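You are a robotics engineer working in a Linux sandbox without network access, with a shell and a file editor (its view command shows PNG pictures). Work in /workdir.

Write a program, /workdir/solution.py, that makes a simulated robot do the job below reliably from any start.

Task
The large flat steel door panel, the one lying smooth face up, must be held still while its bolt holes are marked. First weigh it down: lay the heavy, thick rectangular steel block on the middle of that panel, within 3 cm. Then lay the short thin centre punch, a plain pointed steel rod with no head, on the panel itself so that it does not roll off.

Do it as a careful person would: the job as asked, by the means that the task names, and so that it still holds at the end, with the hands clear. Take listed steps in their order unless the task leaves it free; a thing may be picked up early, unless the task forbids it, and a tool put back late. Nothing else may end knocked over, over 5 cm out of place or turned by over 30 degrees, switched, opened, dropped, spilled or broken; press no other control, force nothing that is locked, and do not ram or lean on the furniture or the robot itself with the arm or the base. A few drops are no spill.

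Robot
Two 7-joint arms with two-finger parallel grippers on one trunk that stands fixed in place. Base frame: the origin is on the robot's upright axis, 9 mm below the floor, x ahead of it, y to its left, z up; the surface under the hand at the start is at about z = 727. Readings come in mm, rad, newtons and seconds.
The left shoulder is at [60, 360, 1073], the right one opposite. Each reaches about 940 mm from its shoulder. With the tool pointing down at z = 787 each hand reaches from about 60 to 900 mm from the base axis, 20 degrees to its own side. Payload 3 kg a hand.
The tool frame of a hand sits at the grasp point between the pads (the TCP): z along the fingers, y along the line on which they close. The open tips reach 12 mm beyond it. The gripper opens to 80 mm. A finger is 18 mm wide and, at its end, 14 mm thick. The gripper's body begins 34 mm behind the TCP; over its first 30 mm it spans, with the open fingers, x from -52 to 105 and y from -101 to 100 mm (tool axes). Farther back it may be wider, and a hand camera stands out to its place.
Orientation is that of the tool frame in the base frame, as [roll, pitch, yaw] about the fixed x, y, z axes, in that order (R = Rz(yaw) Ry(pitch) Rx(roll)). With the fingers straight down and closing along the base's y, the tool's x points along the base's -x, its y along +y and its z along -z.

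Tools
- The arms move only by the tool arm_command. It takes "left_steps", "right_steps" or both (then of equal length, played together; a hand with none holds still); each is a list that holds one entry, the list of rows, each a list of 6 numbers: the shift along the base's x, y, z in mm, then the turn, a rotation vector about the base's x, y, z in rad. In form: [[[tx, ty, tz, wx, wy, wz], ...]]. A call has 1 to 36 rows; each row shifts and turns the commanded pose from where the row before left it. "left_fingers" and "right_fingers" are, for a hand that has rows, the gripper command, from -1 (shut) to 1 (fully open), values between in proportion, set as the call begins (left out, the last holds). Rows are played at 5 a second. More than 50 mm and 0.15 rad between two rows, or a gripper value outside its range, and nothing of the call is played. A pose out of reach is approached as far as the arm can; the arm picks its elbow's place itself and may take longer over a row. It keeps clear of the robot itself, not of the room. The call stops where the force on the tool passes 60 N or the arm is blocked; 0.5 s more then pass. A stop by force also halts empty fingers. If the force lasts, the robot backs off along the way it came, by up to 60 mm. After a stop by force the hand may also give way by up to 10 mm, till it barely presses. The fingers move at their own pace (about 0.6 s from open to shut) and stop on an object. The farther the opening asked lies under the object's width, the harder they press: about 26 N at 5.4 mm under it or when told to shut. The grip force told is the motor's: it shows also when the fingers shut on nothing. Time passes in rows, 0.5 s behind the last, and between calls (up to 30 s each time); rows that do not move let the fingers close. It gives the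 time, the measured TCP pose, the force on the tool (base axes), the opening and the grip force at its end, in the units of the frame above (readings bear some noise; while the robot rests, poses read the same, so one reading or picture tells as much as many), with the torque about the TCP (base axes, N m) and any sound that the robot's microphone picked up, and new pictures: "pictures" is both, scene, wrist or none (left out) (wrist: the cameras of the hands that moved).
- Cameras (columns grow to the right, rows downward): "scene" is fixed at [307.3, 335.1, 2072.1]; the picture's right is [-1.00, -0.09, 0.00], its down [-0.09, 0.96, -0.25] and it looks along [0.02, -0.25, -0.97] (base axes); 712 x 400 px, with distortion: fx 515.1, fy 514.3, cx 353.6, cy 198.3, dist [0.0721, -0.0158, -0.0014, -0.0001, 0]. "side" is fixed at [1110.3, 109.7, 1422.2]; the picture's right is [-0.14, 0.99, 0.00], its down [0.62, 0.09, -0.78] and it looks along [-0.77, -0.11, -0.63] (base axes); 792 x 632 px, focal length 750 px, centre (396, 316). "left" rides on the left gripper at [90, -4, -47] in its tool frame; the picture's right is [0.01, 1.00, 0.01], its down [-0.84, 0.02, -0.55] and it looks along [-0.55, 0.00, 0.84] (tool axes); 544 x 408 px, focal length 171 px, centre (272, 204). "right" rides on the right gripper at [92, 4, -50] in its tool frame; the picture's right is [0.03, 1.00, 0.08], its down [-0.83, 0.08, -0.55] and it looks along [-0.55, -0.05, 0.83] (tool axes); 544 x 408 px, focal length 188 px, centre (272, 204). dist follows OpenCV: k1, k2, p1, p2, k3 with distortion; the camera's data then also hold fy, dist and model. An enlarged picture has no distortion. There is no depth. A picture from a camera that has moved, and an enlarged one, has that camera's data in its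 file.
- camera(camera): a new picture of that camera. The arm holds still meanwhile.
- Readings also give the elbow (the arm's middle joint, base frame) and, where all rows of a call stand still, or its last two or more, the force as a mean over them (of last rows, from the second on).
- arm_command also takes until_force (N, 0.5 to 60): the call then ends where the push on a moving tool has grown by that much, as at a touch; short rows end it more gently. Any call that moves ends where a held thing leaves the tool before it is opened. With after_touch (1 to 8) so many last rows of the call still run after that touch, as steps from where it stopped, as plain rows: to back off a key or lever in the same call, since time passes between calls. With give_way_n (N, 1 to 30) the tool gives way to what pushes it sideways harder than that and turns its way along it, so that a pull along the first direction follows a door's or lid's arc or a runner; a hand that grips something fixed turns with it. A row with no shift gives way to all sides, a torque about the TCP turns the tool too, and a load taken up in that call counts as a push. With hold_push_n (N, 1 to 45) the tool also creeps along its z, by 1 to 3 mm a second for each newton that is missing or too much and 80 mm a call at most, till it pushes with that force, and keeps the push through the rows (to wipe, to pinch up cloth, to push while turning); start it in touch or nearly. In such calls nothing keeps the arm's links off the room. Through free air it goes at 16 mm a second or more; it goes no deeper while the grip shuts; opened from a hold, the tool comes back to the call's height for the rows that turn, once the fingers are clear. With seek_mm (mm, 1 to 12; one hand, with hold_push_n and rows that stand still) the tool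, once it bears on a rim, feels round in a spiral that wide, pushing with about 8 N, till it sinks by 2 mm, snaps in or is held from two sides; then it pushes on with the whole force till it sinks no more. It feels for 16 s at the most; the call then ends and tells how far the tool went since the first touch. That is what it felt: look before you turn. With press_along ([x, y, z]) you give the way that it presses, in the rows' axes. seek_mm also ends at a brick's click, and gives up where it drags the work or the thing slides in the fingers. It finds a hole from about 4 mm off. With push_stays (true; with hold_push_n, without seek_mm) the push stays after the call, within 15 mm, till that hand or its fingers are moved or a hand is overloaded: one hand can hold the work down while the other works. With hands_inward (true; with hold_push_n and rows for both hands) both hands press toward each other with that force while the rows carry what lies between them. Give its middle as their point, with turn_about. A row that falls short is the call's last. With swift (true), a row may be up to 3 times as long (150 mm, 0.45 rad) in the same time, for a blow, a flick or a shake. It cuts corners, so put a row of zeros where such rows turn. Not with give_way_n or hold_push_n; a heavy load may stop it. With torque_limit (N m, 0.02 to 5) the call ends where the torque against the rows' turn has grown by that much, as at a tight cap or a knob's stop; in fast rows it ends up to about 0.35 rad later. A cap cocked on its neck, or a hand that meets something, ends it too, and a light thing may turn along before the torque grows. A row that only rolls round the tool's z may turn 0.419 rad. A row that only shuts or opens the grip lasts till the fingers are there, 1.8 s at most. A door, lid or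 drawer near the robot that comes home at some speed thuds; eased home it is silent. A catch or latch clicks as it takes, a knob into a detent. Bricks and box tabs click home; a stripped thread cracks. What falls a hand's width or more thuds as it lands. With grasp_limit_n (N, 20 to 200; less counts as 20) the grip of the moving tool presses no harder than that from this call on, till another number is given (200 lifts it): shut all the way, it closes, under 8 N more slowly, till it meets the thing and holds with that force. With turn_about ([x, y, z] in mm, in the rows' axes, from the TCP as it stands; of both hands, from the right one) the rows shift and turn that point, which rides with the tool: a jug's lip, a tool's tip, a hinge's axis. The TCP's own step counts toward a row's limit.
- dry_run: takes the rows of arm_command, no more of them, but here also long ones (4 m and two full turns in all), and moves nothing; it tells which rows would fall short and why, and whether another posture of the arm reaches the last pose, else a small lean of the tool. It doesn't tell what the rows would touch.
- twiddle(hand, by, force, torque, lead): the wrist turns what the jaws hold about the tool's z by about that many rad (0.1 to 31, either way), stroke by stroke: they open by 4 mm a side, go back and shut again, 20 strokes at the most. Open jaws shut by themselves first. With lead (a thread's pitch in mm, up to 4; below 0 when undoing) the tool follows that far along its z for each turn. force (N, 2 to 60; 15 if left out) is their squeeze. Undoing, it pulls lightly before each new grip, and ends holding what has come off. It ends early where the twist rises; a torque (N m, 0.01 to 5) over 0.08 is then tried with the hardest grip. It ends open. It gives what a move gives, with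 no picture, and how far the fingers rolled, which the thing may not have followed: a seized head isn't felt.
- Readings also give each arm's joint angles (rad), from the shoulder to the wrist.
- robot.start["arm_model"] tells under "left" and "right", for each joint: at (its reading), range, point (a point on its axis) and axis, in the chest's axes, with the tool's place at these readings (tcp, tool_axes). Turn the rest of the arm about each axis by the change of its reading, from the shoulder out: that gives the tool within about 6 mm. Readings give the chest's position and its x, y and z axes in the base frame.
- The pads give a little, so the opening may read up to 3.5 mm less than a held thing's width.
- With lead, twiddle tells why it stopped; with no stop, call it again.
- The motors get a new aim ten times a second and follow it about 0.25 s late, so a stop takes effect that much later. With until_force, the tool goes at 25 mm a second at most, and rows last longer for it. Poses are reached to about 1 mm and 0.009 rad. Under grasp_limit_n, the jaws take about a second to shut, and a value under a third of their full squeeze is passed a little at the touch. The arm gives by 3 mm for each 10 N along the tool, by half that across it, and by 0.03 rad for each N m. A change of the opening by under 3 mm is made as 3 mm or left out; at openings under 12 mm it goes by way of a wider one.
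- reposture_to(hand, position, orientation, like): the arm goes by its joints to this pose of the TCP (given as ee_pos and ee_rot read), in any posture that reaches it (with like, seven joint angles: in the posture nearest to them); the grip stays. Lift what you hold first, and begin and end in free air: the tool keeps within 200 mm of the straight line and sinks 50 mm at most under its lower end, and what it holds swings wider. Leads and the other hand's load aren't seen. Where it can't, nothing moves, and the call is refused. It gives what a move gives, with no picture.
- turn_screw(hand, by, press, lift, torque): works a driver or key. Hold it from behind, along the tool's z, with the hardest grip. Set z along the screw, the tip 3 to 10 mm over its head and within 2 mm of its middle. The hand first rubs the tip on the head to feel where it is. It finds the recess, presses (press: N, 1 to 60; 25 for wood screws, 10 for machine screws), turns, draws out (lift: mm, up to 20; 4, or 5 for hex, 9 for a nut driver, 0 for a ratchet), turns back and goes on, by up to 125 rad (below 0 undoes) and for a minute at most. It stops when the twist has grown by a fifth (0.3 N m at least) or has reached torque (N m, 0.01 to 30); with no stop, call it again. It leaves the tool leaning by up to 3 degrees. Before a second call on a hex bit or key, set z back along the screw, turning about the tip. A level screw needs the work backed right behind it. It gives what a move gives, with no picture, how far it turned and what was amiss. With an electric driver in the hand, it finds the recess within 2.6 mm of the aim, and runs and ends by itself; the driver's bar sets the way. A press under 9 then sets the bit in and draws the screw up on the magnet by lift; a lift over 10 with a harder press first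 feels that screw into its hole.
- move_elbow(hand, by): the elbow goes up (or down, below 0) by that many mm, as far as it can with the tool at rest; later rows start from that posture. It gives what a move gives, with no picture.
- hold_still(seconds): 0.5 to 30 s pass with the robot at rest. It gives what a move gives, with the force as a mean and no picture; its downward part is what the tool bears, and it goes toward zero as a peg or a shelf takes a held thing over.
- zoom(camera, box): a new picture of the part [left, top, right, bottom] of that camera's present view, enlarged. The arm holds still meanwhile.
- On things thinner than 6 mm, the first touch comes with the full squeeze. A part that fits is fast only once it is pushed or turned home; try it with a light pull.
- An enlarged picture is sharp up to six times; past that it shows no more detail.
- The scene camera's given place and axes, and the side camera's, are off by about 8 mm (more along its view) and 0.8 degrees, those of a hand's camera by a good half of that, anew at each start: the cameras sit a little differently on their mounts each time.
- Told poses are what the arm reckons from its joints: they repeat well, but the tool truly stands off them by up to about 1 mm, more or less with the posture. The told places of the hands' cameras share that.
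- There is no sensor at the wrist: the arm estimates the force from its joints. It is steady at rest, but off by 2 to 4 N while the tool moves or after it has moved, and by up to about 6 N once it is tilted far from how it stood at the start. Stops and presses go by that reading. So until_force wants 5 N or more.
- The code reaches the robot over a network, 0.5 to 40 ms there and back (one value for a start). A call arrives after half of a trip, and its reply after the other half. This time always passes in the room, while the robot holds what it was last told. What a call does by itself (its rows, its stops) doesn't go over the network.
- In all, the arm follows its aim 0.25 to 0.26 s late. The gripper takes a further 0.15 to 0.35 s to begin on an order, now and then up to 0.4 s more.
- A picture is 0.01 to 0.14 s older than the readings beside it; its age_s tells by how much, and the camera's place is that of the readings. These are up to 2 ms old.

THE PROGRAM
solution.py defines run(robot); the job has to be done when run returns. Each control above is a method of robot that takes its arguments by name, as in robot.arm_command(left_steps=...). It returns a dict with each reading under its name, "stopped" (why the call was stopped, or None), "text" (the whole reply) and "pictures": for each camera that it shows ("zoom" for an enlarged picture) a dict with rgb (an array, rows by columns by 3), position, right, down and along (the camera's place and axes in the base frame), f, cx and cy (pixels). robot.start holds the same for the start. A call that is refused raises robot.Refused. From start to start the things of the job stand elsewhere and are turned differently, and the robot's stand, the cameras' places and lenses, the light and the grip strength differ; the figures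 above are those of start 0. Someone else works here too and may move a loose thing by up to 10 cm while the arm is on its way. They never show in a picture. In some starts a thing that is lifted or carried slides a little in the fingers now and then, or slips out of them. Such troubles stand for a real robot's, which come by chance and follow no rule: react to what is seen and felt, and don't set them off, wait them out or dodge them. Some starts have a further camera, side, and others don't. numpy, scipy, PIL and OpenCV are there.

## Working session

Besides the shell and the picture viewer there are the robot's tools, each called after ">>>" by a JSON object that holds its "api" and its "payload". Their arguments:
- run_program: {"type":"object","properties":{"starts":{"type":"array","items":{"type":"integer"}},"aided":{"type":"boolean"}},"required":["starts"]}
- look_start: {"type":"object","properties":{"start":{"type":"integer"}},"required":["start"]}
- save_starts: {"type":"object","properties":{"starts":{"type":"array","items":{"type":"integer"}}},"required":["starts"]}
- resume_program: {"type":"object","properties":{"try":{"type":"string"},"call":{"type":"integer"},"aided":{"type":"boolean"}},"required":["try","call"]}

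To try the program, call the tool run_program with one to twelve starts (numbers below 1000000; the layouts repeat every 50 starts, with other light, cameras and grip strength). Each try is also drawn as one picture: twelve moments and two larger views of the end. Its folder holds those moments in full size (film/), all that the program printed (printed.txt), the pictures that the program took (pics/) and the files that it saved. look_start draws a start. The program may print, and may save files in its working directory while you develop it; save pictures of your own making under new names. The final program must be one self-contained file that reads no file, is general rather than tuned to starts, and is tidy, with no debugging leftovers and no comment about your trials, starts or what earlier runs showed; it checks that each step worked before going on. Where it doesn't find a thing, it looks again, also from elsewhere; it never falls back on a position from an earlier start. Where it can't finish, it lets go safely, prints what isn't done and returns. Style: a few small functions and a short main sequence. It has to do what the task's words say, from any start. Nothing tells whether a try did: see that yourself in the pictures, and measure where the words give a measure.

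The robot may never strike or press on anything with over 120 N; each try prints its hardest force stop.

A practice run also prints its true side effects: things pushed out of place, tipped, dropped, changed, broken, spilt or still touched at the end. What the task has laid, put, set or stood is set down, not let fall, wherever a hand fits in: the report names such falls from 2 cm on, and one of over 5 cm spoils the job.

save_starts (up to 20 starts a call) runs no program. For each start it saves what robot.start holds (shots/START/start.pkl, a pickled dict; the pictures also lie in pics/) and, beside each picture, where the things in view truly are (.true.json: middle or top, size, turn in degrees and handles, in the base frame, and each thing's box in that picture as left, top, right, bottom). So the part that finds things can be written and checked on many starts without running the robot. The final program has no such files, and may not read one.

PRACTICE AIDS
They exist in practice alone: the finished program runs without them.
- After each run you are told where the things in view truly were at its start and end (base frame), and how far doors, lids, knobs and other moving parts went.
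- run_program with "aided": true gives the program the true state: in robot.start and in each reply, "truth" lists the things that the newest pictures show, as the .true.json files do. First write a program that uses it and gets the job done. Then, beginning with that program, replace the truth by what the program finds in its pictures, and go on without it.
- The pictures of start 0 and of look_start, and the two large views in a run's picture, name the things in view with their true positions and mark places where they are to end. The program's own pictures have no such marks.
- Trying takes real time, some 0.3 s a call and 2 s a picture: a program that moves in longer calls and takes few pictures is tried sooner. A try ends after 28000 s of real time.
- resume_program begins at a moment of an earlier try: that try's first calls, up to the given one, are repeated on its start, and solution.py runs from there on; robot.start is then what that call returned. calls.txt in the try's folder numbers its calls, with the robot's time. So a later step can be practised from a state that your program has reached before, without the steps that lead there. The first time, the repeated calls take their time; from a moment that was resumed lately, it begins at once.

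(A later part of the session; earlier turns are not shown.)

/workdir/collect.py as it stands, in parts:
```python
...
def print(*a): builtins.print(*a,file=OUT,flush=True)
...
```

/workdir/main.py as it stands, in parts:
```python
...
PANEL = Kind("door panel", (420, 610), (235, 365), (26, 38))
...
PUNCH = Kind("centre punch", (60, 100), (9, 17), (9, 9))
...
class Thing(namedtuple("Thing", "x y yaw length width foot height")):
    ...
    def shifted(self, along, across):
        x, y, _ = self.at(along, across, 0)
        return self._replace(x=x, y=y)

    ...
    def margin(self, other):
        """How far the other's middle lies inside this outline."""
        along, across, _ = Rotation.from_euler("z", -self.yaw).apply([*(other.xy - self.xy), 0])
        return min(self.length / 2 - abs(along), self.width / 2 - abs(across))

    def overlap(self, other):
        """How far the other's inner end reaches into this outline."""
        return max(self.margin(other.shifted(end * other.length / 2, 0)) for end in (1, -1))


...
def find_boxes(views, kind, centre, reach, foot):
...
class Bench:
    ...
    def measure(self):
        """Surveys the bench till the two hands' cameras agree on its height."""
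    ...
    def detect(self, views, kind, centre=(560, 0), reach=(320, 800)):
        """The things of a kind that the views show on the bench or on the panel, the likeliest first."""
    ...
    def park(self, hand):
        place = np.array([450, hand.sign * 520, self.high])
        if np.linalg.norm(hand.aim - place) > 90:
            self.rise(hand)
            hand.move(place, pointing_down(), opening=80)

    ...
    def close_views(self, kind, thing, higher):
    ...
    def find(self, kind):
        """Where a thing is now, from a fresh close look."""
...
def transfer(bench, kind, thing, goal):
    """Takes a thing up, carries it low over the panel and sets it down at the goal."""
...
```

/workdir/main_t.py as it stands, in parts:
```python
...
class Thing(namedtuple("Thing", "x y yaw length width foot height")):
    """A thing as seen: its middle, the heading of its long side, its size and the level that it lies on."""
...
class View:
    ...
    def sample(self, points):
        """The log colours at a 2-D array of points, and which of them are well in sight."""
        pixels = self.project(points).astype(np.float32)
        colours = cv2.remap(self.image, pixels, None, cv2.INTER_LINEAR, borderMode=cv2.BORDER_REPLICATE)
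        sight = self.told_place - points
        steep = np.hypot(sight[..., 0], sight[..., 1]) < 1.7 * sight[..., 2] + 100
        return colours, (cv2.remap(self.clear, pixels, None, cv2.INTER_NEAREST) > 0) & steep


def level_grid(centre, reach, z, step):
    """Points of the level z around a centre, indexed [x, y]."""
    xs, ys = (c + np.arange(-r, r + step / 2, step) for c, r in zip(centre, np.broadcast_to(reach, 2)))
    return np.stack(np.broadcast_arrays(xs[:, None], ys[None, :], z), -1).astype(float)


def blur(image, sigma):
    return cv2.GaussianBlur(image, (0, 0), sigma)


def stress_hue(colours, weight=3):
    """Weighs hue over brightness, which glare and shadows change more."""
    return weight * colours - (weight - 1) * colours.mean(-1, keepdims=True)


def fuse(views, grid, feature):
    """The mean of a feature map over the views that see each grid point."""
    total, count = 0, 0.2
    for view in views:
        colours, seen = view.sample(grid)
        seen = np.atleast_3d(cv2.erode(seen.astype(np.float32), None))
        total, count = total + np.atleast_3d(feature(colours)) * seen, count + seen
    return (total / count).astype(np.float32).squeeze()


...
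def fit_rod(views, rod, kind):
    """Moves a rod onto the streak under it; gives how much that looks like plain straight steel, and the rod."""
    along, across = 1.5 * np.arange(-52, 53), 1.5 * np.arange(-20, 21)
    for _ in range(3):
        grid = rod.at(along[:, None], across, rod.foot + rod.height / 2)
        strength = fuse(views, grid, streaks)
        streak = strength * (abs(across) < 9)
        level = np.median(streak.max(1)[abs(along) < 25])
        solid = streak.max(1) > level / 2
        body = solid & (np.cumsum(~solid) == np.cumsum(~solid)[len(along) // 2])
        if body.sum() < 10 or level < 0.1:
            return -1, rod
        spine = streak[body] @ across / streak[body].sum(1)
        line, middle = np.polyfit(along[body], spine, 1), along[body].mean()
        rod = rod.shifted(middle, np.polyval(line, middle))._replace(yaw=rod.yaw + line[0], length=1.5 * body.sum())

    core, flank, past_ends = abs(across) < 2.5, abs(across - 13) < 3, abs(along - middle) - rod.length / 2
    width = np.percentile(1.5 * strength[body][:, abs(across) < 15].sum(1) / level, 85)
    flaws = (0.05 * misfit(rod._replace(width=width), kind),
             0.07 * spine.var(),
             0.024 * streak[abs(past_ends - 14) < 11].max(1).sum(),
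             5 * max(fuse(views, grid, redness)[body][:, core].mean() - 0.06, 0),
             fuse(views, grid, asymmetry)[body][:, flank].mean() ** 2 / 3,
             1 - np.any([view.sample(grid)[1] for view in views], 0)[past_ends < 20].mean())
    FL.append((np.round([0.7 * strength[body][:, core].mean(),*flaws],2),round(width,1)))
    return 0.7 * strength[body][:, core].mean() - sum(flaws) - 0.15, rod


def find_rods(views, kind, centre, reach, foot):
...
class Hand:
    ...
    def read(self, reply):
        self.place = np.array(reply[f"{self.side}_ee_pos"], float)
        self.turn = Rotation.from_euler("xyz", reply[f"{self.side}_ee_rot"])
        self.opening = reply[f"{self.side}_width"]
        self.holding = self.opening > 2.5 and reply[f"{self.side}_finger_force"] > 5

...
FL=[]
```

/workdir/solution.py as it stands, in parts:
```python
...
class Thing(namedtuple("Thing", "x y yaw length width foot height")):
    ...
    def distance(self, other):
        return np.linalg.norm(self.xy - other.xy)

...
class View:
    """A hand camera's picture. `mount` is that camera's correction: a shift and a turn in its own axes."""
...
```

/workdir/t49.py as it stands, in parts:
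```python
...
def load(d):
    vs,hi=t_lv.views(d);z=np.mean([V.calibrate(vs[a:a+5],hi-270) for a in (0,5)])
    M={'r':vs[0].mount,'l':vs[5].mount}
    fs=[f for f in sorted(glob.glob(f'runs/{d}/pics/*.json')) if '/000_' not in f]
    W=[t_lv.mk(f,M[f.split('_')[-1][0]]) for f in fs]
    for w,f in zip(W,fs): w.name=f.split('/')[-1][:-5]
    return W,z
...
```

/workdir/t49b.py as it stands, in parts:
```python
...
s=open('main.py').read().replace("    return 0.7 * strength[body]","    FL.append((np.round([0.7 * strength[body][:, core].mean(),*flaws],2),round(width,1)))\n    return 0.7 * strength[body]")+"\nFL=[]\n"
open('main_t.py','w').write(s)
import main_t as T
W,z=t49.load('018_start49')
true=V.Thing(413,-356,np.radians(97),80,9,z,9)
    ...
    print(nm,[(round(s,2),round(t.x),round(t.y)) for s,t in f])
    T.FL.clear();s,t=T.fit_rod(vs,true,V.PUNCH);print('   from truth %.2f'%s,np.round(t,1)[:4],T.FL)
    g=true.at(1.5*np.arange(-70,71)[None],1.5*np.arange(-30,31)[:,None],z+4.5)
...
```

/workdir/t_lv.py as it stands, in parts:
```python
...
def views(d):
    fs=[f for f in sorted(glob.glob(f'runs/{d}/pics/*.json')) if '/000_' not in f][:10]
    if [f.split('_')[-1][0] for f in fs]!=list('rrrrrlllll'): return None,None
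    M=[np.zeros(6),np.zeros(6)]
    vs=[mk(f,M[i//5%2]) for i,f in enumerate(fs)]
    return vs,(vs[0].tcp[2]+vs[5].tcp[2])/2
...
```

View /workdir/dbg49.png

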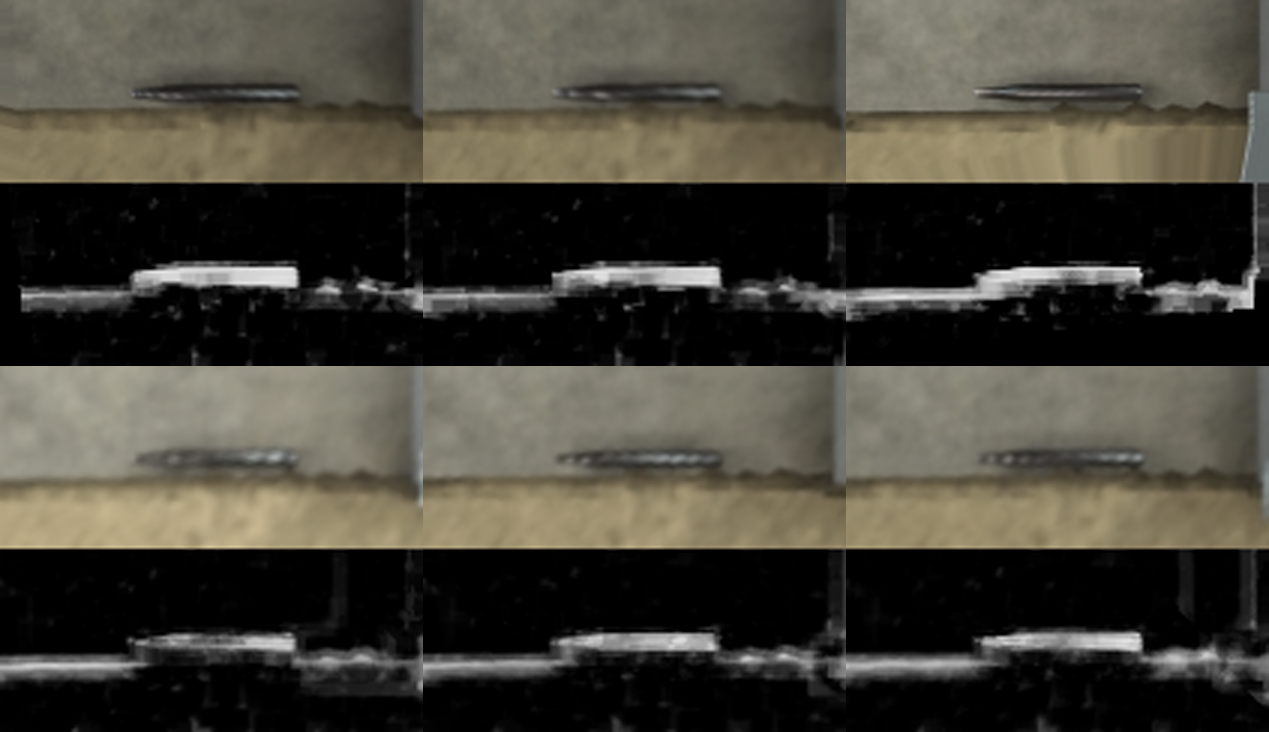

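```bash
cd /workdir && cp main.py main_v5.py && python3 - <<'E'
s=open('main.py').read()
s=s.replace('''        return colours, (cv2.remap(self.clear, pixels, None, cv2.INTER_NEAREST) > 0) & steep

''','''        return colours, (cv2.remap(self.clear, pixels, None, cv2.INTER_NEAREST) > 0) & steep

    def chart(self, grid, feature):
        """A feature's map over a grid, and where it is valid."""
        colours, seen = self.sample(grid)
        return feature(colours), seen


class Change:
    """A view in which only that shows which is new against the nearest of some earlier views."""

    def __init__(self, view, earlier):
        self.new, self.old = view, min(earlier, key=lambda old: np.linalg.norm(old.told_place - view.told_place))

    def chart(self, grid, feature):
        (new, seen), (old, seen_before) = self.new.sample(grid), self.old.sample(grid)
        return np.minimum(feature(new), feature((new - old).clip(-2.5, 2.5) + 3)), seen & seen_before

''')
s=s.replace('''        colours, seen = view.sample(grid)
        seen = np.atleast_3d(cv2.erode(seen.astype(np.float32), None))
        total, count = total + np.atleast_3d(feature(colours)) * seen, count + seen
''','''        values, seen = view.chart(grid, feature)
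        seen = np.atleast_3d(cv2.erode(seen.astype(np.float32), None))
        total, count = total + np.atleast_3d(values) * seen, count + seen
''')
s=s.replace("np.any([view.sample(grid)[1] for view in views], 0)","np.any([view.chart(grid, redness)[1] for view in views], 0)")
open('main.py','w').write(s)
E
cat > t49c.py <<'E'
import numpy as np,cv2,pickle,t49,main as V
from PIL import Image
s=open('main.py').read().replace("    return 0.7 * strength[body]","    FL.append((np.round([0.7 * strength[body][:, core].mean(),*flaws],2).tolist(),round(float(width),1)))\n    return 0.7 * strength[body]")+"\nFL=[]\n"
open('main_t.py','w').write(s)
import main_t as T
W,z=t49.load('018_start49')
true=V.Thing(413,-356,np.radians(97),80,9,z,9)
ims=[];old=W[:14]+W[19:21]
for nm,vs,c,r in [('c0',W[23:25],(511,-336),130),('c1',W[25:27],(511,-336),200),('c2',W[27:29],(511,-336),130),('ca',W[23:29],(511,-336),200),('s1',W[29:39],(560,0),(320,800)),('s2',W[39:49],(560,0),(320,800)),('s3',W[49:59],(560,0),(320,800))]:
    vs=[V.Change(v,old) for v in vs]
    f=sorted(V.find_rods(vs,V.PUNCH,c,r,z),reverse=True)
    print(nm,' '.join('%.2f(%.0f,%.0f)'%(s,t.x,t.y) for s,t in f[:4]),[round(np.linalg.norm(v.new.told_place-v.old.told_place)) for v in vs])
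    T.FL.clear();s,t=T.fit_rod(vs,true,V.PUNCH);print('   from truth %.2f'%s,np.round(t,1)[:4],T.FL)
    g=V.level_grid((511,-336),230,z+4.5,1.5)
    ims.append(np.uint8(V.fuse(vs,g,V.streaks)*255))
ims.append(np.uint8(V.fuse(W[23:25],g,V.streaks)*255))
ims=[np.pad(i,2,constant_values=128) for i in ims]
Image.fromarray(np.vstack([np.hstack(ims[:4]),np.hstack(ims[4:])])).save('dbg49.png')
E
python3 t49c.py; cat drop.py dbg.py
```

```text
c0 0.28(412,-355) 0.27(412,-354) -0.15(699,-340) -0.30(501,-216) [7, 7]
   from truth 0.28 [ 412.  -355.4    1.7   84. ] [([0.54, 0.0, 0.03, 0.08, 0.0, 0.0, 0.0], 11.3)]
c1 0.21(412,-355) 0.20(412,-355) 0.08(419,-230) -2.75(761,-423) [59, 39]
   from truth 0.22 [ 411.9 -355.4    1.7   84. ] [([0.49, 0.0, 0.01, 0.11, 0.0, 0.0, 0.0], 10.8)]
c2 -0.47(411,-340) -1.21(394,-208) -1.58(392,-184) -1.69(651,-204) [56, 112]
   from truth -0.46 [ 410.7 -339.7    1.7   52.5] [([0.46, 0.38, 0.03, 0.1, 0.0, 0.0, 0.26], 9.1)]
ca 0.24(412,-355) 0.23(412,-354) -0.44(762,-421) -1.97(686,-528) [7, 7, 59, 39, 56, 112]
   from truth 0.24 [ 411.9 -355.4    1.7   84. ] [([0.53, 0.0, 0.02, 0.12, 0.0, 0.0, 0.0], 10.5)]
s1 0.01(670,809) -0.27(753,648) -0.49(513,341) -0.98(384,307) [110, 99, 73, 71, 99, 92, 101, 77, 72, 101]
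   from truth 0.03 [ 411.3 -353.9    1.7   79.5] [([0.38, 0.0, 0.02, 0.18, 0.0, 0.01, 0.0], 10.0)]
s2 0.18(412,-354) -0.54(516,341) -2.16(907,684) -2.75(222,411) [99, 114, 114, 95, 114, 101, 96, 114, 101, 115]
   from truth 0.17 [ 411.6 -353.9    1.7   82.5] [([0.44, 0.0, 0.03, 0.09, 0.0, 0.0, 0.0], 9.7)]
s3 0.10(412,-355) -0.65(273,-188) -0.74(207,363) -0.90(198,-389) [111, 5, 3, 5, 5, 93, 5, 4, 5, 4]
   from truth 0.12 [ 412.  -353.9    1.7   81. ] [([0.49, 0.0, 0.02, 0.19, 0.0, 0.01, 0.0], 9.8)]


# ---- rehearsal: let go at given distances from the panel's edge ----
_DROPS = DROPS
_B = []
_binit = Bench.__init__
def _bi(s, r): _binit(s, r); _B.append(s)
Bench.__init__ = _bi
_mv = Hand.move
def _move(s, place, turn=None, **k):
    key = "punch" if s.opening < 15 else "block"
    if s.holding and np.linalg.norm(np.subtract(place, s.aim)[:2]) > 50 and _DROPS[key]:
        panel = _B[0].last[PANEL]
        f = np.linspace(0, 1, 300)
        m = np.array([panel.margin(panel._replace(x=p[0], y=p[1])) for p in s.aim + f[:, None] * (np.array(place) - s.aim)])
        d = _DROPS[key].pop(0)
        u = f[np.argmin(abs(m - d))]
        to = s.aim + u * (np.array(place) - s.aim)
        if m[0] > d + 3:
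            to = s.aim - (np.array(place) - s.aim) / np.linalg.norm(np.array(place) - s.aim) * (m[0] - d)
        _p("DROP", key, d)
        _mv(s, to, Rotation.from_rotvec(u * (turn * s.aim_turn.inv()).as_rotvec()) * s.aim_turn, step=20)
        if LOW: _mv(s, np.array([*s.aim[:2], panel.top + 14]), step=2, until_force=6)
        _mv(s, s.aim, opening=s.opening + 22, rest=2)
        _mv(s, s.aim + [0, 0, 60])
        return False
    return _mv(s, place, turn, **k)
Hand.move = _move


# ---- development recorder ----
import pickle as _pk
_OUT = open("out.txt", "w")
_LOG = []
_N = ('steel backing bar', 'steel cabinet door panel', 'centre punch')
def _p(*a): _OUT.write(" ".join(map(str, a)) + "\n"); _OUT.flush()
def _t(t): return "(%.1f %.1f yaw %.0f L%.0f W%.0f f%.0f h%.0f)" % (t.x, t.y, (np.degrees(t.yaw) + 90) % 180 - 90, t.length, t.width, t.foot, t.height)
class _Rec:
    def __init__(s, r): s.r = r; s.start = r.start; s.Refused = r.Refused
    def __getattr__(s, n):
        def f(**k):
            d = getattr(s.r, n)(**k)
            _LOG.append((n, k, {a: b for a, b in d.items()}))
            if n == "arm_command":
                h = "left" if "left_steps" in k else "right"
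                _p("#%d" % len(_LOG), h[0], "t", d["t"], "d", np.round(np.sum(k[h + "_steps"][0], 0)[:3]), {a: round(b, 2) for a, b in k.items() if "steps" not in a}, "at", d[h + "_ee_pos"], "F", d[h + "_contact_force"], "T", d[h + "_wrist_torque"], "w", d[h + "_width"], d[h + "_finger_force"], "STOP " + str(d["stopped"])[:130] if d["stopped"] else "", *["NOTE " + l[:170] for l in d["text"].split("\n") if l and not l.startswith(("t:", "left_", "right_", "chest", "stopped", "left joints", "right joints"))])
            elif d.get("truth"):
                _p("#%d" % len(_LOG), "   TRUTH", [(t["name"][-5:], t["centre"], t["yaw"], t["tilt"]) for t in d["truth"] if t["name"] in _N])
            return d
        return f
_depth = [0]
def _wrap(name):
    g = globals()[name]
    def f(*a, **k):
        _depth[0] += 1
        try: r = g(*a, **k)
        finally: _depth[0] -= 1
        if not _depth[0]:
            _p("      ", name, len(a[0]), *["%.2f %s" % (s, _t(t)) for s, t in (sorted(r, reverse=True)[:2] if isinstance(r, list) else [r])])
        return r
    globals()[name] = f
for _n in ("find_boxes", "find_rods", "fit_box", "fit_rod"): _wrap(_n)
_sb = slide_box
def slide_box(v, b):
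    r = _sb(v, b); _p("       slide_box %.1f" % r.distance(b)); return r
_cal = calibrate
def calibrate(v, z):
    r = _cal(v, z); _p("       calibrate %.1f" % r, np.round(v[0].mount, 3)); return r
_run = run
def run(robot):
    try: _run(_Rec(robot))
    finally: _pk.dump((robot.start, _LOG), open("log.pkl", "wb"))
```

View /workdir/dbg49.png

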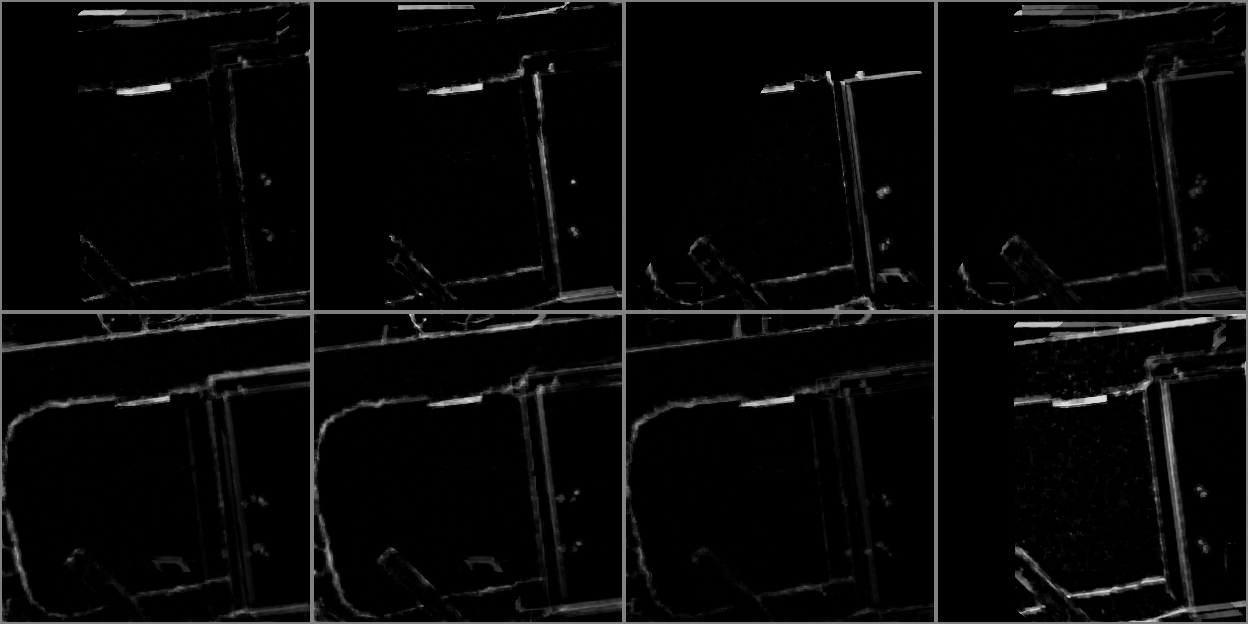

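```bash
cd /workdir && sed -n 50,80p runs/018_start45/calls.txt | sed 's/arm_command/A/;s/camera/c/;s/ s / /' | tr '\n' ';'; echo; cat > t45.py <<'E'
import numpy as np,t49,main as V
W,z=t49.load('018_start45')
panel=max(V.find_boxes(W[10:12],V.PANEL,(480,-75),130,z))[1];print(np.round(panel,1))
for a in range(19,len(W)-4,2):
    f=[x for lv in (z,panel.top) for x in V.find_rods(W[a:a+2],V.PUNCH,W[a+1].tcp[:2],130,lv)]
    f=[x for x in f if (panel.overlap(x[1])>6 if x[1].foot>z else panel.overlap(x[1])<22)]
    s,t=max(f);print(W[a+1].name,W[a+1].tcp.round(),'%.2f'%s,np.round(t,1),'margin %.0f'%panel.margin(t))
E
python3 t45.py
cat > ring.py <<'E'


# ---- rehearsal: lay the punch at places around its start and record the looks ----
import pickle as _pk
class _Rec:
    def __init__(s, r): s.r = r; s.start = r.start; s.Refused = r.Refused; s.T = {}
    def __getattr__(s, n):
        def f(**k):
            d = getattr(s.r, n)(**k)
            s.T.update({t["name"]: t for t in d.get("truth") or []})
            return d
        return f
def _pack(vs):
    return [dict(v.__dict__, image=np.uint8(np.exp(v.image) - 14.5)) for v in vs]
def run(robot):
    robot = _Rec(robot)
    bench = Bench(robot); bench.measure(); panel = bench.find(PANEL)
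    aim = bench.detect(bench.overview, PUNCH)[0]
    v0 = bench.close_views(PUNCH, aim, 0)
    first = now = bench.detect(v0, PUNCH, aim.xy, 130)[0]
    out = dict(z=bench.z, panel=tuple(panel), first=tuple(first), overview=_pack(bench.overview), v0=_pack(v0), cases=[])
    goals = [first._replace(x=first.x + r * np.cos(np.radians(a)), y=first.y + r * np.sin(np.radians(a)))
             for a, r in ((185, 95), (185, 110), (215, 100), (265, 100), (320, 100), (0, 100), (25, 100), (158, 100))]
    goals = [g for g in goals if panel.overlap(g) < -3]
    side = min((panel.shifted(s * (panel.length / 2 + 30), 0) for s in (1, -1)), key=first.distance)
    goals.append(first._replace(x=side.x, y=side.y, yaw=panel.yaw + np.pi / 2))
    for goal in goals:
        transfer(bench, PUNCH, now, goal)
        same = bench.close_views(PUNCH, aim, 0)
        looks = [bench.close_views(PUNCH, first._replace(yaw=first.yaw + t), h) for h, t in ((0, 0), (70, 0), (0, np.pi / 2))]
        t = robot.T["centre punch"]
        now = first._replace(x=t["centre"][0], y=t["centre"][1], yaw=np.radians(t["yaw"] + 90))
        out["cases"].append((tuple(now), _pack(same), [_pack(l) for l in looks]))
        _pk.dump(out, open("ring.pkl", "wb"))
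        if bench.misses: break
    bench.park(bench.hands[0])
E
cat main.py ring.py > solution.py
```

```text
50 94.8 A;51 94.8 c;52 97.2 A;53 102.3 A;54 109.5 A;55 111.5 A;56 113.4 A;57 117.5 A;58 120.2 A;59 120.2 c;60 121.3 A;61 121.4 c;62 124.1 A;63 124.1 c;64 125.2 A;65 125.2 c;66 132.9 A;67 132.9 c;68 134.1 A;69 134.1 c;70 135.2 A;71 136.6 A;72 144.3 A;73 146.9 A;74 148.9 A;75 150.8 A;76 153.2 A;77 155.0 A;78 156.3 A;79 156.3 c;80 157.4 A;
[479.9 -74.8   1.5 468.  295.3 728.4  32. ]
046_left [ 443.  379. 1023.] -1.45 [385.3 319.7   1.6  61.5   9.  728.4   9. ] margin -158
052_left [347. 261. 919.] -1.17 [3.755e+02 1.787e+02 6.000e-01 1.035e+02 9.000e+00 7.284e+02 9.000e+00] margin -16
061_left [324. 320. 749.] -0.88 [418.  196.9   3.3 103.5   9.  728.4   9. ] margin -36
075_right [ 407.  -73. 1039.] -0.01 [419.8 -78.9   1.5  67.5   9.  760.4   9. ] margin 88
080_right [473. -75. 929.] -0.44 [556.9 -77.5   1.6  63.    9.  760.4   9. ] margin 71
085_right [ 444. -382.  898.] 0.41 [ 447.8 -381.5    1.4   76.5    9.   728.4    9. ] margin -74
099_right [ 475. -193.  929.] 0.39 [ 470.1 -224.7    1.5   78.     9.   760.4    9. ] margin 84
103_right [ 469. -226.  929.] 0.40 [ 470.  -224.4    1.5   78.     9.   760.4    9. ] margin 84
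```

>>> {"api": "run_program", "payload": {"starts": [49,46,37,13,2], "aided": true}}

```text
start 49: the program ran to its end; ended at 78 s after 50 calls; force stops 0; side effects: none; picture: runs/019_start49/film.png
truly, at the start (base frame, mm): steel backing bar middle [435.0, 590.0, 830.0], turned 8.0 degrees; steel cabinet door panel middle [509.0, 22.0, 833.0], turned -83.0 degrees; centre punch middle [511.0, -336.0, 820.0], turned 4.0 degrees; old punched disc middle [578.0, 352.0, 816.0], turned -21.0 degrees; old punched disc middle [541.0, 375.0, 816.0], turned -67.0 degrees; punched disc middle [551.0, 387.0, 816.0], turned -8.0 degrees; punched disc middle [533.0, 384.0, 816.0], turned 173.0 degrees; old punched disc middle [520.0, 378.0, 817.0], turned -67.0 degrees; punched disc middle [544.0, 397.0, 816.0], turned -14.0 degrees; old punched disc middle [532.0, 396.0, 816.0], turned -50.0 degrees; old punched disc middle [510.0, 388.0, 816.0], turned -19.0 degrees; ball-pein hammer middle [741.0, -354.0, 829.0], turned 46.0 degrees; punched disc middle [515.0, 401.0, 816.0], turned -12.0 degrees; old punched disc middle [473.0, 329.0, 816.0], turned -49.0 degrees; old punched disc middle [497.0, 386.0, 816.0], turned -45.0 degrees; old punched disc middle [527.0, 412.0, 816.0], turned -17.0 degrees
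truly, at the end (base frame, mm): steel backing bar middle [435.0, 590.0, 830.0], turned 8.0 degrees; steel cabinet door panel middle [509.0, 22.0, 833.0], turned -83.0 degrees; centre punch middle [599.0, -359.0, 820.0], turned -11.0 degrees; old punched disc middle [491.0, 460.0, 816.0], turned -37.0 degrees; punched disc middle [481.0, 419.0, 816.0], turned -41.0 degrees; hinge leaf middle [538.0, -637.0, 828.0], turned to 0.0 degrees (shut 0.0, open -180.0); black hinge middle [552.0, -641.0, 832.0], turned -14.0 degrees; black hinge middle [553.0, -619.0, 823.0], turned -145.0 degrees; hinge leaf middle [521.0, -647.0, 824.0], turned to 0.0 degrees (shut 0.0, open -180.0); hinge leaf middle [551.0, -644.0, 832.0], turned to 0.0 degrees (shut 0.0, open -180.0); hinge leaf middle [566.0, -623.0, 828.0], turned to -87.2 degrees (shut 0.0, open -180.0); black hinge middle [502.0, -666.0, 825.0], turned -44.0 degrees; hinge leaf middle [509.0, -660.0, 821.0], turned to -58.8 degrees (shut 0.0, open -180.0); old punched disc middle [433.0, 373.0, 816.0], turned -26.0 degrees; hinge leaf middle [599.0, -600.0, 823.0], turned to 0.0 degrees (shut 0.0, open -180.0); old punched disc middle [420.0, 351.0, 816.0], turned 4.0 degrees
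truly, parts that move: hinge leaf turns from 0 (shut) to -180 (open) degrees: 0 at the start, 0 to 0 on the way, 0 at the end; hinge leaf turns from 0 (shut) to -180 (open) degrees: -17.6 at the start, -17.6 to -17.6 on the way, -17.6 at the end; hinge leaf turns from 0 (shut) to -180 (open) degrees: 0 at the start, 0 to 0 on the way, 0 at the end; front bolt guide slides from 30 (shut) to 89 (open) mm: 43.5 at the start, 30.5 to 43.5 on the way, 43.5 at the end; hinge leaf turns from 0 (shut) to -180 (open) degrees: -87.2 at the start, -87.2 to -87.2 on the way, -87.2 at the end; hinge leaf turns from 0 (shut) to -180 (open) degrees: 0 at the start, 0 to 0 on the way, 0 at the end; hinge leaf turns from 0 (shut) to -180 (open) degrees: 0 at the start, 0 to 0 on the way, 0 at the end; hinge leaf turns from 0 (shut) to -180 (open) degrees: 0 at the start, 0 to 0 on the way, 0 at the end
The centre punch wasn't gripped where it was seen; looking again.

start 46: the program ran to its end; ended at 372 s after 235 calls; force stops 0; side effects: none; picture: runs/019_start46/film.png
truly, at the start (base frame, mm): steel backing bar middle [403.0, 358.0, 729.0], turned -14.0 degrees; steel cabinet door panel middle [544.0, -29.0, 732.0], turned -86.0 degrees; centre punch middle [540.0, -341.0, 721.0], turned 0.0 degrees; old punched disc middle [571.0, 285.0, 718.0], turned -70.0 degrees; old punched disc middle [567.0, 276.0, 718.0], turned -90.0 degrees; punched disc middle [584.0, 290.0, 718.0], turned -10.0 degrees; old punched disc middle [583.0, 301.0, 718.0], turned -53.0 degrees; punched disc middle [568.0, 305.0, 718.0], turned -15.0 degrees; old punched disc middle [552.0, 294.0, 718.0], turned -48.0 degrees; punched disc middle [594.0, 301.0, 718.0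], turned -17.0 degrees; punched disc middle [602.0, 290.0, 718.0], turned -79.0 degrees; punched disc middle [552.0, 304.0, 718.0], turned -76.0 degrees; old punched disc middle [595.0, 252.0, 718.0], turned -40.0 degrees; old punched disc middle [580.0, 315.0, 718.0], turned -20.0 degrees; punched disc middle [593.0, 312.0, 718.0], turned -57.0 degrees; old punched disc middle [565.0, 318.0, 718.0], turned -83.0 degrees
truly, at the end (base frame, mm): steel backing bar middle [403.0, 358.0, 729.0], turned -14.0 degrees; steel cabinet door panel middle [544.0, -25.0, 732.0], turned -86.0 degrees; centre punch middle [561.0, -287.0, 721.0], turned -86.0 degrees; hinge leaf middle [537.0, -613.0, 728.0], turned to 0.0 degrees (shut 0.0, open -180.0); hinge leaf middle [521.0, -621.0, 725.0], turned to 0.0 degrees (shut 0.0, open -180.0); black hinge middle [549.0, -617.0, 733.0], turned -16.0 degrees; hinge leaf middle [548.0, -620.0, 732.0], turned to 0.0 degrees (shut 0.0, open -180.0); black hinge middle [504.0, -637.0, 726.0], turned -47.0 degrees; black hinge middle [550.0, -598.0, 724.0], turned -148.0 degrees; hinge leaf middle [510.0, -632.0, 722.0], turned to -58.8 degrees (shut 0.0, open -180.0); hinge leaf middle [562.0, -602.0, 728.0], turned to -86.8 degrees (shut 0.0, open -180.0); black hinge middle [558.0, -596.0, 718.0], turned -148.0 degrees; old punched disc middle [554.0, 385.0, 718.0], turned -82.0 degrees; old punched disc middle [540.0, 379.0, 718.0], turned -48.0 degrees; old punched disc middle [580.0, 391.0, 718.0], turned -70.0 degrees; hinge leaf middle [592.0, -583.0, 723.0], turned to 0.0 degrees (shut 0.0, open -180.0)
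truly, parts that move: hinge leaf turns from 0 (shut) to -180 (open) degrees: -86.8 at the start, -86.8 to -86.8 on the way, -86.8 at the end; hinge leaf turns from 0 (shut) to -180 (open) degrees: 0 at the start, 0 to 0 on the way, 0 at the end; hinge leaf turns from 0 (shut) to -180 (open) degrees: 0 at the start, 0 to 0 on the way, 0 at the end; hinge leaf turns from 0 (shut) to -180 (open) degrees: 0 at the start, 0 to 0 on the way, 0 at the end; hinge leaf turns from 0 (shut) to -180 (open) degrees: 0 at the start, 0 to 0 on the way, 0 at the end; hinge leaf turns from 0 (shut) to -180 (open) degrees: -18.5 at the start, -18.5 to -18.5 on the way, -18.5 at the end; hinge leaf turns from 0 (shut) to -180 (open) degrees: 0 at the start, 0 to 0 on the way, 0 at the end; front bolt guide slides from 27 (shut) to 79 (open) mm: 38.5 at the start, 27.2 to 78.2 on the way, 38.5 at the end

start 37: the program ran to its end; ended at 75 s after 49 calls; force stops 0; side effects: none; picture: runs/019_start37/film.png
truly, at the start (base frame, mm): 
truly, at the end (base frame, mm): steel backing bar middle [376.0, 520.0, 775.0], turned 13.0 degrees; steel cabinet door panel middle [520.0, -15.0, 777.0], turned -84.0 degrees; centre punch middle [439.0, -377.0, 766.0], turned 13.0 degrees; hinge leaf middle [535.0, -622.0, 774.0], turned to 0.0 degrees (shut 0.0, open -180.0); hinge leaf middle [519.0, -632.0, 770.0], turned to 0.0 degrees (shut 0.0, open -180.0); black hinge middle [548.0, -626.0, 778.0], turned -14.0 degrees; black hinge middle [549.0, -606.0, 769.0], turned -146.0 degrees; hinge leaf middle [548.0, -629.0, 778.0], turned to 0.0 degrees (shut 0.0, open -180.0); black hinge middle [521.0, -633.0, 768.0], turned -133.0 degrees; black hinge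 middle [502.0, -649.0, 771.0], turned -45.0 degrees; hinge leaf middle [561.0, -610.0, 773.0], turned to -86.8 degrees (shut 0.0, open -180.0); hinge leaf middle [508.0, -643.0, 767.0], turned to -58.9 degrees (shut 0.0, open -180.0); black hinge middle [557.0, -604.0, 763.0], turned -146.0 degrees; hinge leaf middle [592.0, -589.0, 768.0], turned to 0.0 degrees (shut 0.0, open -180.0); black hinge middle [595.0, -589.0, 767.0], turned -106.0 degrees; hinge leaf middle [567.0, -636.0, 765.0], turned to 0.0 degrees (shut 0.0, open -180.0)
truly, parts that move: hinge leaf turns from 0 (shut) to -180 (open) degrees: -86.8 at the start, -86.8 to -86.8 on the way, -86.8 at the end; hinge leaf turns from 0 (shut) to -180 (open) degrees: 0 at the start, 0 to 0 on the way, 0 at the end; hinge leaf turns from 0 (shut) to -180 (open) degrees: 0 at the start, 0 to 0 on the way, 0 at the end; hinge leaf turns from 0 (shut) to -180 (open) degrees: 0 at the start, 0 to 0 on the way, 0 at the end; hinge leaf turns from 0 (shut) to -180 (open) degrees: -17 at the start, -17 to -17 on the way, -17 at the end; hinge leaf turns from 0 (shut) to -180 (open) degrees: 0 at the start, 0 to 0 on the way, 0 at the end; hinge leaf turns from 0 (shut) to -180 (open) degrees: -58.9 at the start, -58.9 to -58.9 on the way, -58.9 at the end; hinge leaf turns from 0 (shut) to -180 (open) degrees: 0 at the start, 0 to 0 on the way, 0 at the end
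The centre punch wasn't gripped where it was seen; looking again.

start 13: the program ran to its end; ended at 340 s after 209 calls; force stops 0; side effects: none; picture: runs/019_start13/film.png
truly, at the start (base frame, mm): steel backing bar middle [453.0, 582.0, 842.0], turned 1.0 degrees; steel cabinet door panel middle [535.0, -43.0, 845.0], turned -86.0 degrees; centre punch middle [524.0, -384.0, 832.0], turned 14.0 degrees; punched disc middle [489.0, 270.0, 829.0], turned -14.0 degrees; hole punch middle [841.0, -91.0, 837.0], turned 46.0 degrees
truly, at the end (base frame, mm): steel backing bar middle [453.0, 582.0, 842.0], turned 1.0 degrees; steel cabinet door panel middle [535.0, -38.0, 845.0], turned -86.0 degrees; centre punch middle [551.0, -336.0, 832.0], turned -86.0 degrees; black hinge middle [544.0, -690.0, 835.0], turned -148.0 degrees; hinge leaf middle [529.0, -706.0, 840.0], turned to 0.0 degrees (shut 0.0, open -180.0); hinge leaf middle [557.0, -694.0, 840.0], turned to -87.1 degrees (shut 0.0, open -180.0); black hinge middle [542.0, -711.0, 844.0], turned -17.0 degrees; hinge leaf middle [541.0, -715.0, 844.0], turned to 0.0 degrees (shut 0.0, open -180.0); hinge leaf middle [510.0, -716.0, 837.0], turned to 0.0 degrees (shut 0.0, open -180.0); black hinge middle [553.0, -687.0, 829.0], turned -148.0 degrees; hinge leaf middle [592.0, -672.0, 835.0], turned to 0.0 degrees (shut 0.0, open -180.0); black hinge middle [594.0, -673.0, 833.0], turned -108.0 degrees; black hinge middle [609.0, -656.0, 831.0], turned -143.0 degrees; black hinge middle [491.0, -734.0, 837.0], turned -47.0 degrees; hinge leaf middle [498.0, -728.0, 833.0], turned to -58.8 degrees (shut 0.0, open -180.0); sheet offcut middle [640.0, -641.0, 833.0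], turned -94.0 degrees
truly, parts that move: front bolt guide slides from 31 (shut) to 90 (open) mm: 43.7 at the start, 30.7 to 88.8 on the way, 43.7 at the end; hinge leaf turns from 0 (shut) to -180 (open) degrees: 0 at the start, 0 to 0 on the way, 0 at the end; hinge leaf turns from 0 (shut) to -180 (open) degrees: 0 at the start, 0 to 0 on the way, 0 at the end; hinge leaf turns from 0 (shut) to -180 (open) degrees: -17.8 at the start, -17.8 to -17.8 on the way, -17.8 at the end; hinge leaf turns from 0 (shut) to -180 (open) degrees: -87.1 at the start, -87.1 to -87.1 on the way, -87.1 at the end; hinge leaf turns from 0 (shut) to -180 (open) degrees: 0 at the start, 0 to 0 on the way, 0 at the end; hinge leaf turns from 0 (shut) to -180 (open) degrees: 0 at the start, 0 to 0 on the way, 0 at the end; hinge leaf turns from 0 (shut) to -180 (open) degrees: 0 at the start, 0 to 0 on the way, 0 at the end

start 2: the program ran to its end; ended at 74 s after 49 calls; force stops 0; side effects: none; picture: runs/019_start2/film.png
truly, at the start (base frame, mm): steel backing bar middle [430.0, 363.0, 746.0], turned -1.0 degrees; steel cabinet door panel middle [574.0, -13.0, 749.0], turned -84.0 degrees; centre punch middle [561.0, -327.0, 737.0], turned 6.0 degrees; punched disc middle [542.0, 293.0, 734.0], turned -35.0 degrees; old punched disc middle [522.0, 311.0, 734.0], turned -109.0 degrees; punched disc middle [536.0, 312.0, 734.0], turned 103.0 degrees; old punched disc middle [570.0, 316.0, 734.0], turned -46.0 degrees; old punched disc middle [590.0, 308.0, 734.0], turned 112.0 degrees; old punched disc middle [581.0, 318.0, 734.0], turned -20.0 degrees; punched disc middle [570.0, 327.0, 734.0], turned -74.0 degrees; old punched disc middle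 [528.0, 341.0, 734.0], turned -41.0 degrees; punched disc middle [564.0, 337.0, 734.0], turned -69.0 degrees; old punched disc middle [609.0, 305.0, 734.0], turned -68.0 degrees; punched disc middle [602.0, 314.0, 734.0], turned -8.0 degrees; punched disc middle [586.0, 329.0, 734.0], turned 167.0 degrees; punched disc middle [556.0, 346.0, 734.0], turned -42.0 degrees
truly, at the end (base frame, mm): steel backing bar middle [430.0, 363.0, 746.0], turned -1.0 degrees; steel cabinet door panel middle [574.0, -13.0, 749.0], turned -84.0 degrees; centre punch middle [482.0, -309.0, 737.0], turned 13.0 degrees; old punched disc middle [555.0, 403.0, 734.0], turned -46.0 degrees; old punched disc middle [568.0, 410.0, 734.0], turned -80.0 degrees; black hinge middle [556.0, -636.0, 742.0], turned -45.0 degrees; old punched disc middle [595.0, 417.0, 734.0], turned -68.0 degrees; hinge leaf middle [573.0, -619.0, 741.0], turned to 0.0 degrees (shut 0.0, open -180.0); punched disc middle [555.0, 387.0, 734.0], turned -46.0 degrees; punched disc middle [588.0, 408.0, 734.0], turned -54.0 degrees; punched disc middle [581.0, 399.0, 734.0], turned -73.0 degrees; hinge leaf middle [589.0, -610.0, 745.0], turned to 0.0 degrees (shut 0.0, open -180.0); old punched disc middle [566.0, 383.0, 734.0], turned -38.0 degrees; hinge leaf middle [562.0, -630.0, 738.0], turned to -58.8 degrees (shut 0.0, open -180.0); old punched disc middle [550.0, 373.0, 734.0], turned -15.0 degrees; punched disc middle [599.0, 403.0, 734.0], turned -11.0 degrees
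truly, parts that move: hinge leaf turns from 0 (shut) to -180 (open) degrees: 0 at the start, 0 to 0 on the way, 0 at the end; hinge leaf turns from 0 (shut) to -180 (open) degrees: -86.7 at the start, -86.7 to -86.7 on the way, -86.7 at the end; hinge leaf turns from 0 (shut) to -180 (open) degrees: 0 at the start, 0 to 0 on the way, 0 at the end; hinge leaf turns from 0 (shut) to -180 (open) degrees: 0 at the start, 0 to 0 on the way, 0 at the end; hinge leaf turns from 0 (shut) to -180 (open) degrees: 0 at the start, 0 to 0 on the way, 0 at the end; hinge leaf turns from 0 (shut) to -180 (open) degrees: -58.8 at the start, -58.8 to -58.8 on the way, -58.8 at the end; hinge leaf turns from 0 (shut) to -180 (open) degrees: 0 at the start, 0 to 0 on the way, 0 at the end; hinge leaf turns from 0 (shut) to -180 (open) degrees: -18.8 at the start, -18.8 to -18.8 on the way, -18.8 at the end
The centre punch wasn't gripped where it was seen; looking again.
```

```bash
cd /workdir && cp main_v5.py solution.py && cat > t_ring.py <<'E'
import sys,glob,pickle,numpy as np,cv2,main as V
from multiprocessing import Pool
from PIL import Image
cv2.setNumThreads(1)
def un(ds):
    o=[]
    for d in ds:
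        v=V.View.__new__(V.View);v.__dict__=dict(d,image=np.log(d['image'].astype(np.float32)+15));o.append(v)
    return o
def load(f):
    D=pickle.load(open(f,'rb'))
    return D['z'],V.Thing(*D['panel']),V.Thing(*D['first']),un(D['overview']),un(D['v0']),[(V.Thing(*t),un(s),[un(l) for l in L]) for t,s,L in D['cases']]
def ev(vs,first,reach,z,panel,t):
    f=[x for lv in (z,panel.top) for x in V.find_rods(vs,V.PUNCH,first.xy,reach,lv)]
    f=[x for x in f if (panel.overlap(x[1])>6 if x[1].foot>z else panel.overlap(x[1])<22)]
    tr=max([x[0] for x in f if x[1].distance(t)<10],default=-9);fa=max([x[0] for x in f if x[1].distance(t)>=10],default=-9)
    return '%5.2f/%5.2f'%(tr,fa)
def job(f):
    z,panel,first,ov,v0,cases=load(f);o=[];ims=[]
    for t,same,L in cases:
        C=lambda vs:[V.Change(v,ov+v0) for v in vs]
        r=[ev(vs,first,reach,z,panel,t) for vs,reach in ((L[0],130),(L[1],200),(L[2],130),(C(same),130),(C(L[0]),130),(C(sum(L,[])),130))]
        o.append('%s %4.0f %4.0f  '%(f[5:16],*(t.xy-first.xy))+'  '.join(r[:3])+' || '+'  '.join(r[3:]))
        g=V.level_grid(t.xy,(45,80),z+4,.75)
        ims.append(np.uint8((np.exp(L[1][0].sample(g)[0])-15).clip(0,255)))
    return o,ims
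if __name__=='__main__':
    with Pool(2) as P: R=P.map(job,sorted(f for p in sys.argv[1:] for f in glob.glob(f'runs/{p}_*/ring.pkl')),1)
    print('true/false: plain0 plain70 plain90 || same look0 all')
    for o,_ in R: print('\n'.join(o))
    ims=[i for _,x in R for i in x];ims+=[ims[0]*0]*(-len(ims)%5)
    Image.fromarray(np.vstack([np.hstack(ims[i:i+5]) for i in range(0,len(ims),5)])).save('dbg_ring.png')
E
python3 t_ring.py 019
```

```text
true/false: plain0 plain70 plain90 || same look0 all
019_start13  -94  -10   0.18/-3.06   0.22/-0.97   0.21/-2.28 ||  0.37/-0.28   0.34/-1.88   0.36/-0.43
019_start13 -110  -10  -9.00/-1.72  -0.53/-0.91  -3.34/-1.36 ||  0.32/-1.00   0.31/-0.25   0.30/-0.34
019_start13  -82  -56   0.39/-3.35   0.36/-0.90   0.42/-1.68 ||  0.40/-0.32   0.40/-0.56   0.43/-0.32
019_start13   -8  -99   0.41/-3.20   0.39/-0.87   0.39/-1.78 ||  0.43/-1.00   0.43/-0.89   0.46/-0.24
019_start13   75  -63   0.40/-3.14   0.39/-0.89   0.28/-3.04 ||  0.42/-0.53   0.42/-1.00   0.41/-0.35
019_start13  100   -0   0.39/-3.01   0.36/-1.08   0.21/-3.02 ||  0.41/-1.00   0.40/-1.50   0.38/-0.95
019_start13   28   47   0.22/-2.71   0.26/-1.63   0.09/-1.69 ||  0.35/-0.25   0.35/-0.26   0.35/-0.30
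019_start2/  -79   16   0.08/-3.02  -0.03/-0.31  -0.02/-2.21 ||  0.31/-0.66   0.32/-0.21   0.28/-0.67
019_start37    1   -3  -9.00/ 0.20  -9.00/ 0.24  -9.00/ 0.29 || -9.00/ 0.36  -9.00/ 0.40  -9.00/ 0.43
019_start46  -94  -10  -0.05/-1.10   0.03/-2.68   0.13/-1.00 ||  0.43/-1.00   0.43/-1.00   0.46/-0.28
019_start46 -110   -8  -2.96/-2.73  -2.79/-0.51  -3.33/-0.96 ||  0.20/-0.26   0.31/-0.94   0.26/-2.34
019_start46  -82  -56   0.42/-3.06   0.42/-2.70   0.42/-0.88 ||  0.43/-0.96   0.44/-0.10   0.48/-2.39
019_start46   -8  -99   0.26/-2.14   0.33/-0.46   0.41/-0.99 ||  0.27/-0.41   0.26/-0.26   0.31/-2.48
019_start46   77  -63   0.39/-2.25   0.37/-0.47   0.32/-1.02 ||  0.42/-1.48   0.43/-1.00   0.42/-1.18
019_start46  100    2   0.40/-3.10   0.41/-0.50   0.36/-0.57 ||  0.43/-0.19   0.43/-0.33   0.44/-2.51
019_start46   91   45   0.31/-2.48   0.31/-2.25   0.26/-0.88 ||  0.39/-0.22   0.37/-0.49   0.36/-2.38
019_start46   21   53   0.22/-2.62   0.27/-0.55   0.24/-1.14 ||  0.39/-0.25   0.39/-0.31   0.42/-0.16
019_start49   88  -24   0.36/-1.98   0.34/-2.51   0.27/-3.27 ||  0.36/-0.22   0.38/-0.86   0.37/-0.16
```

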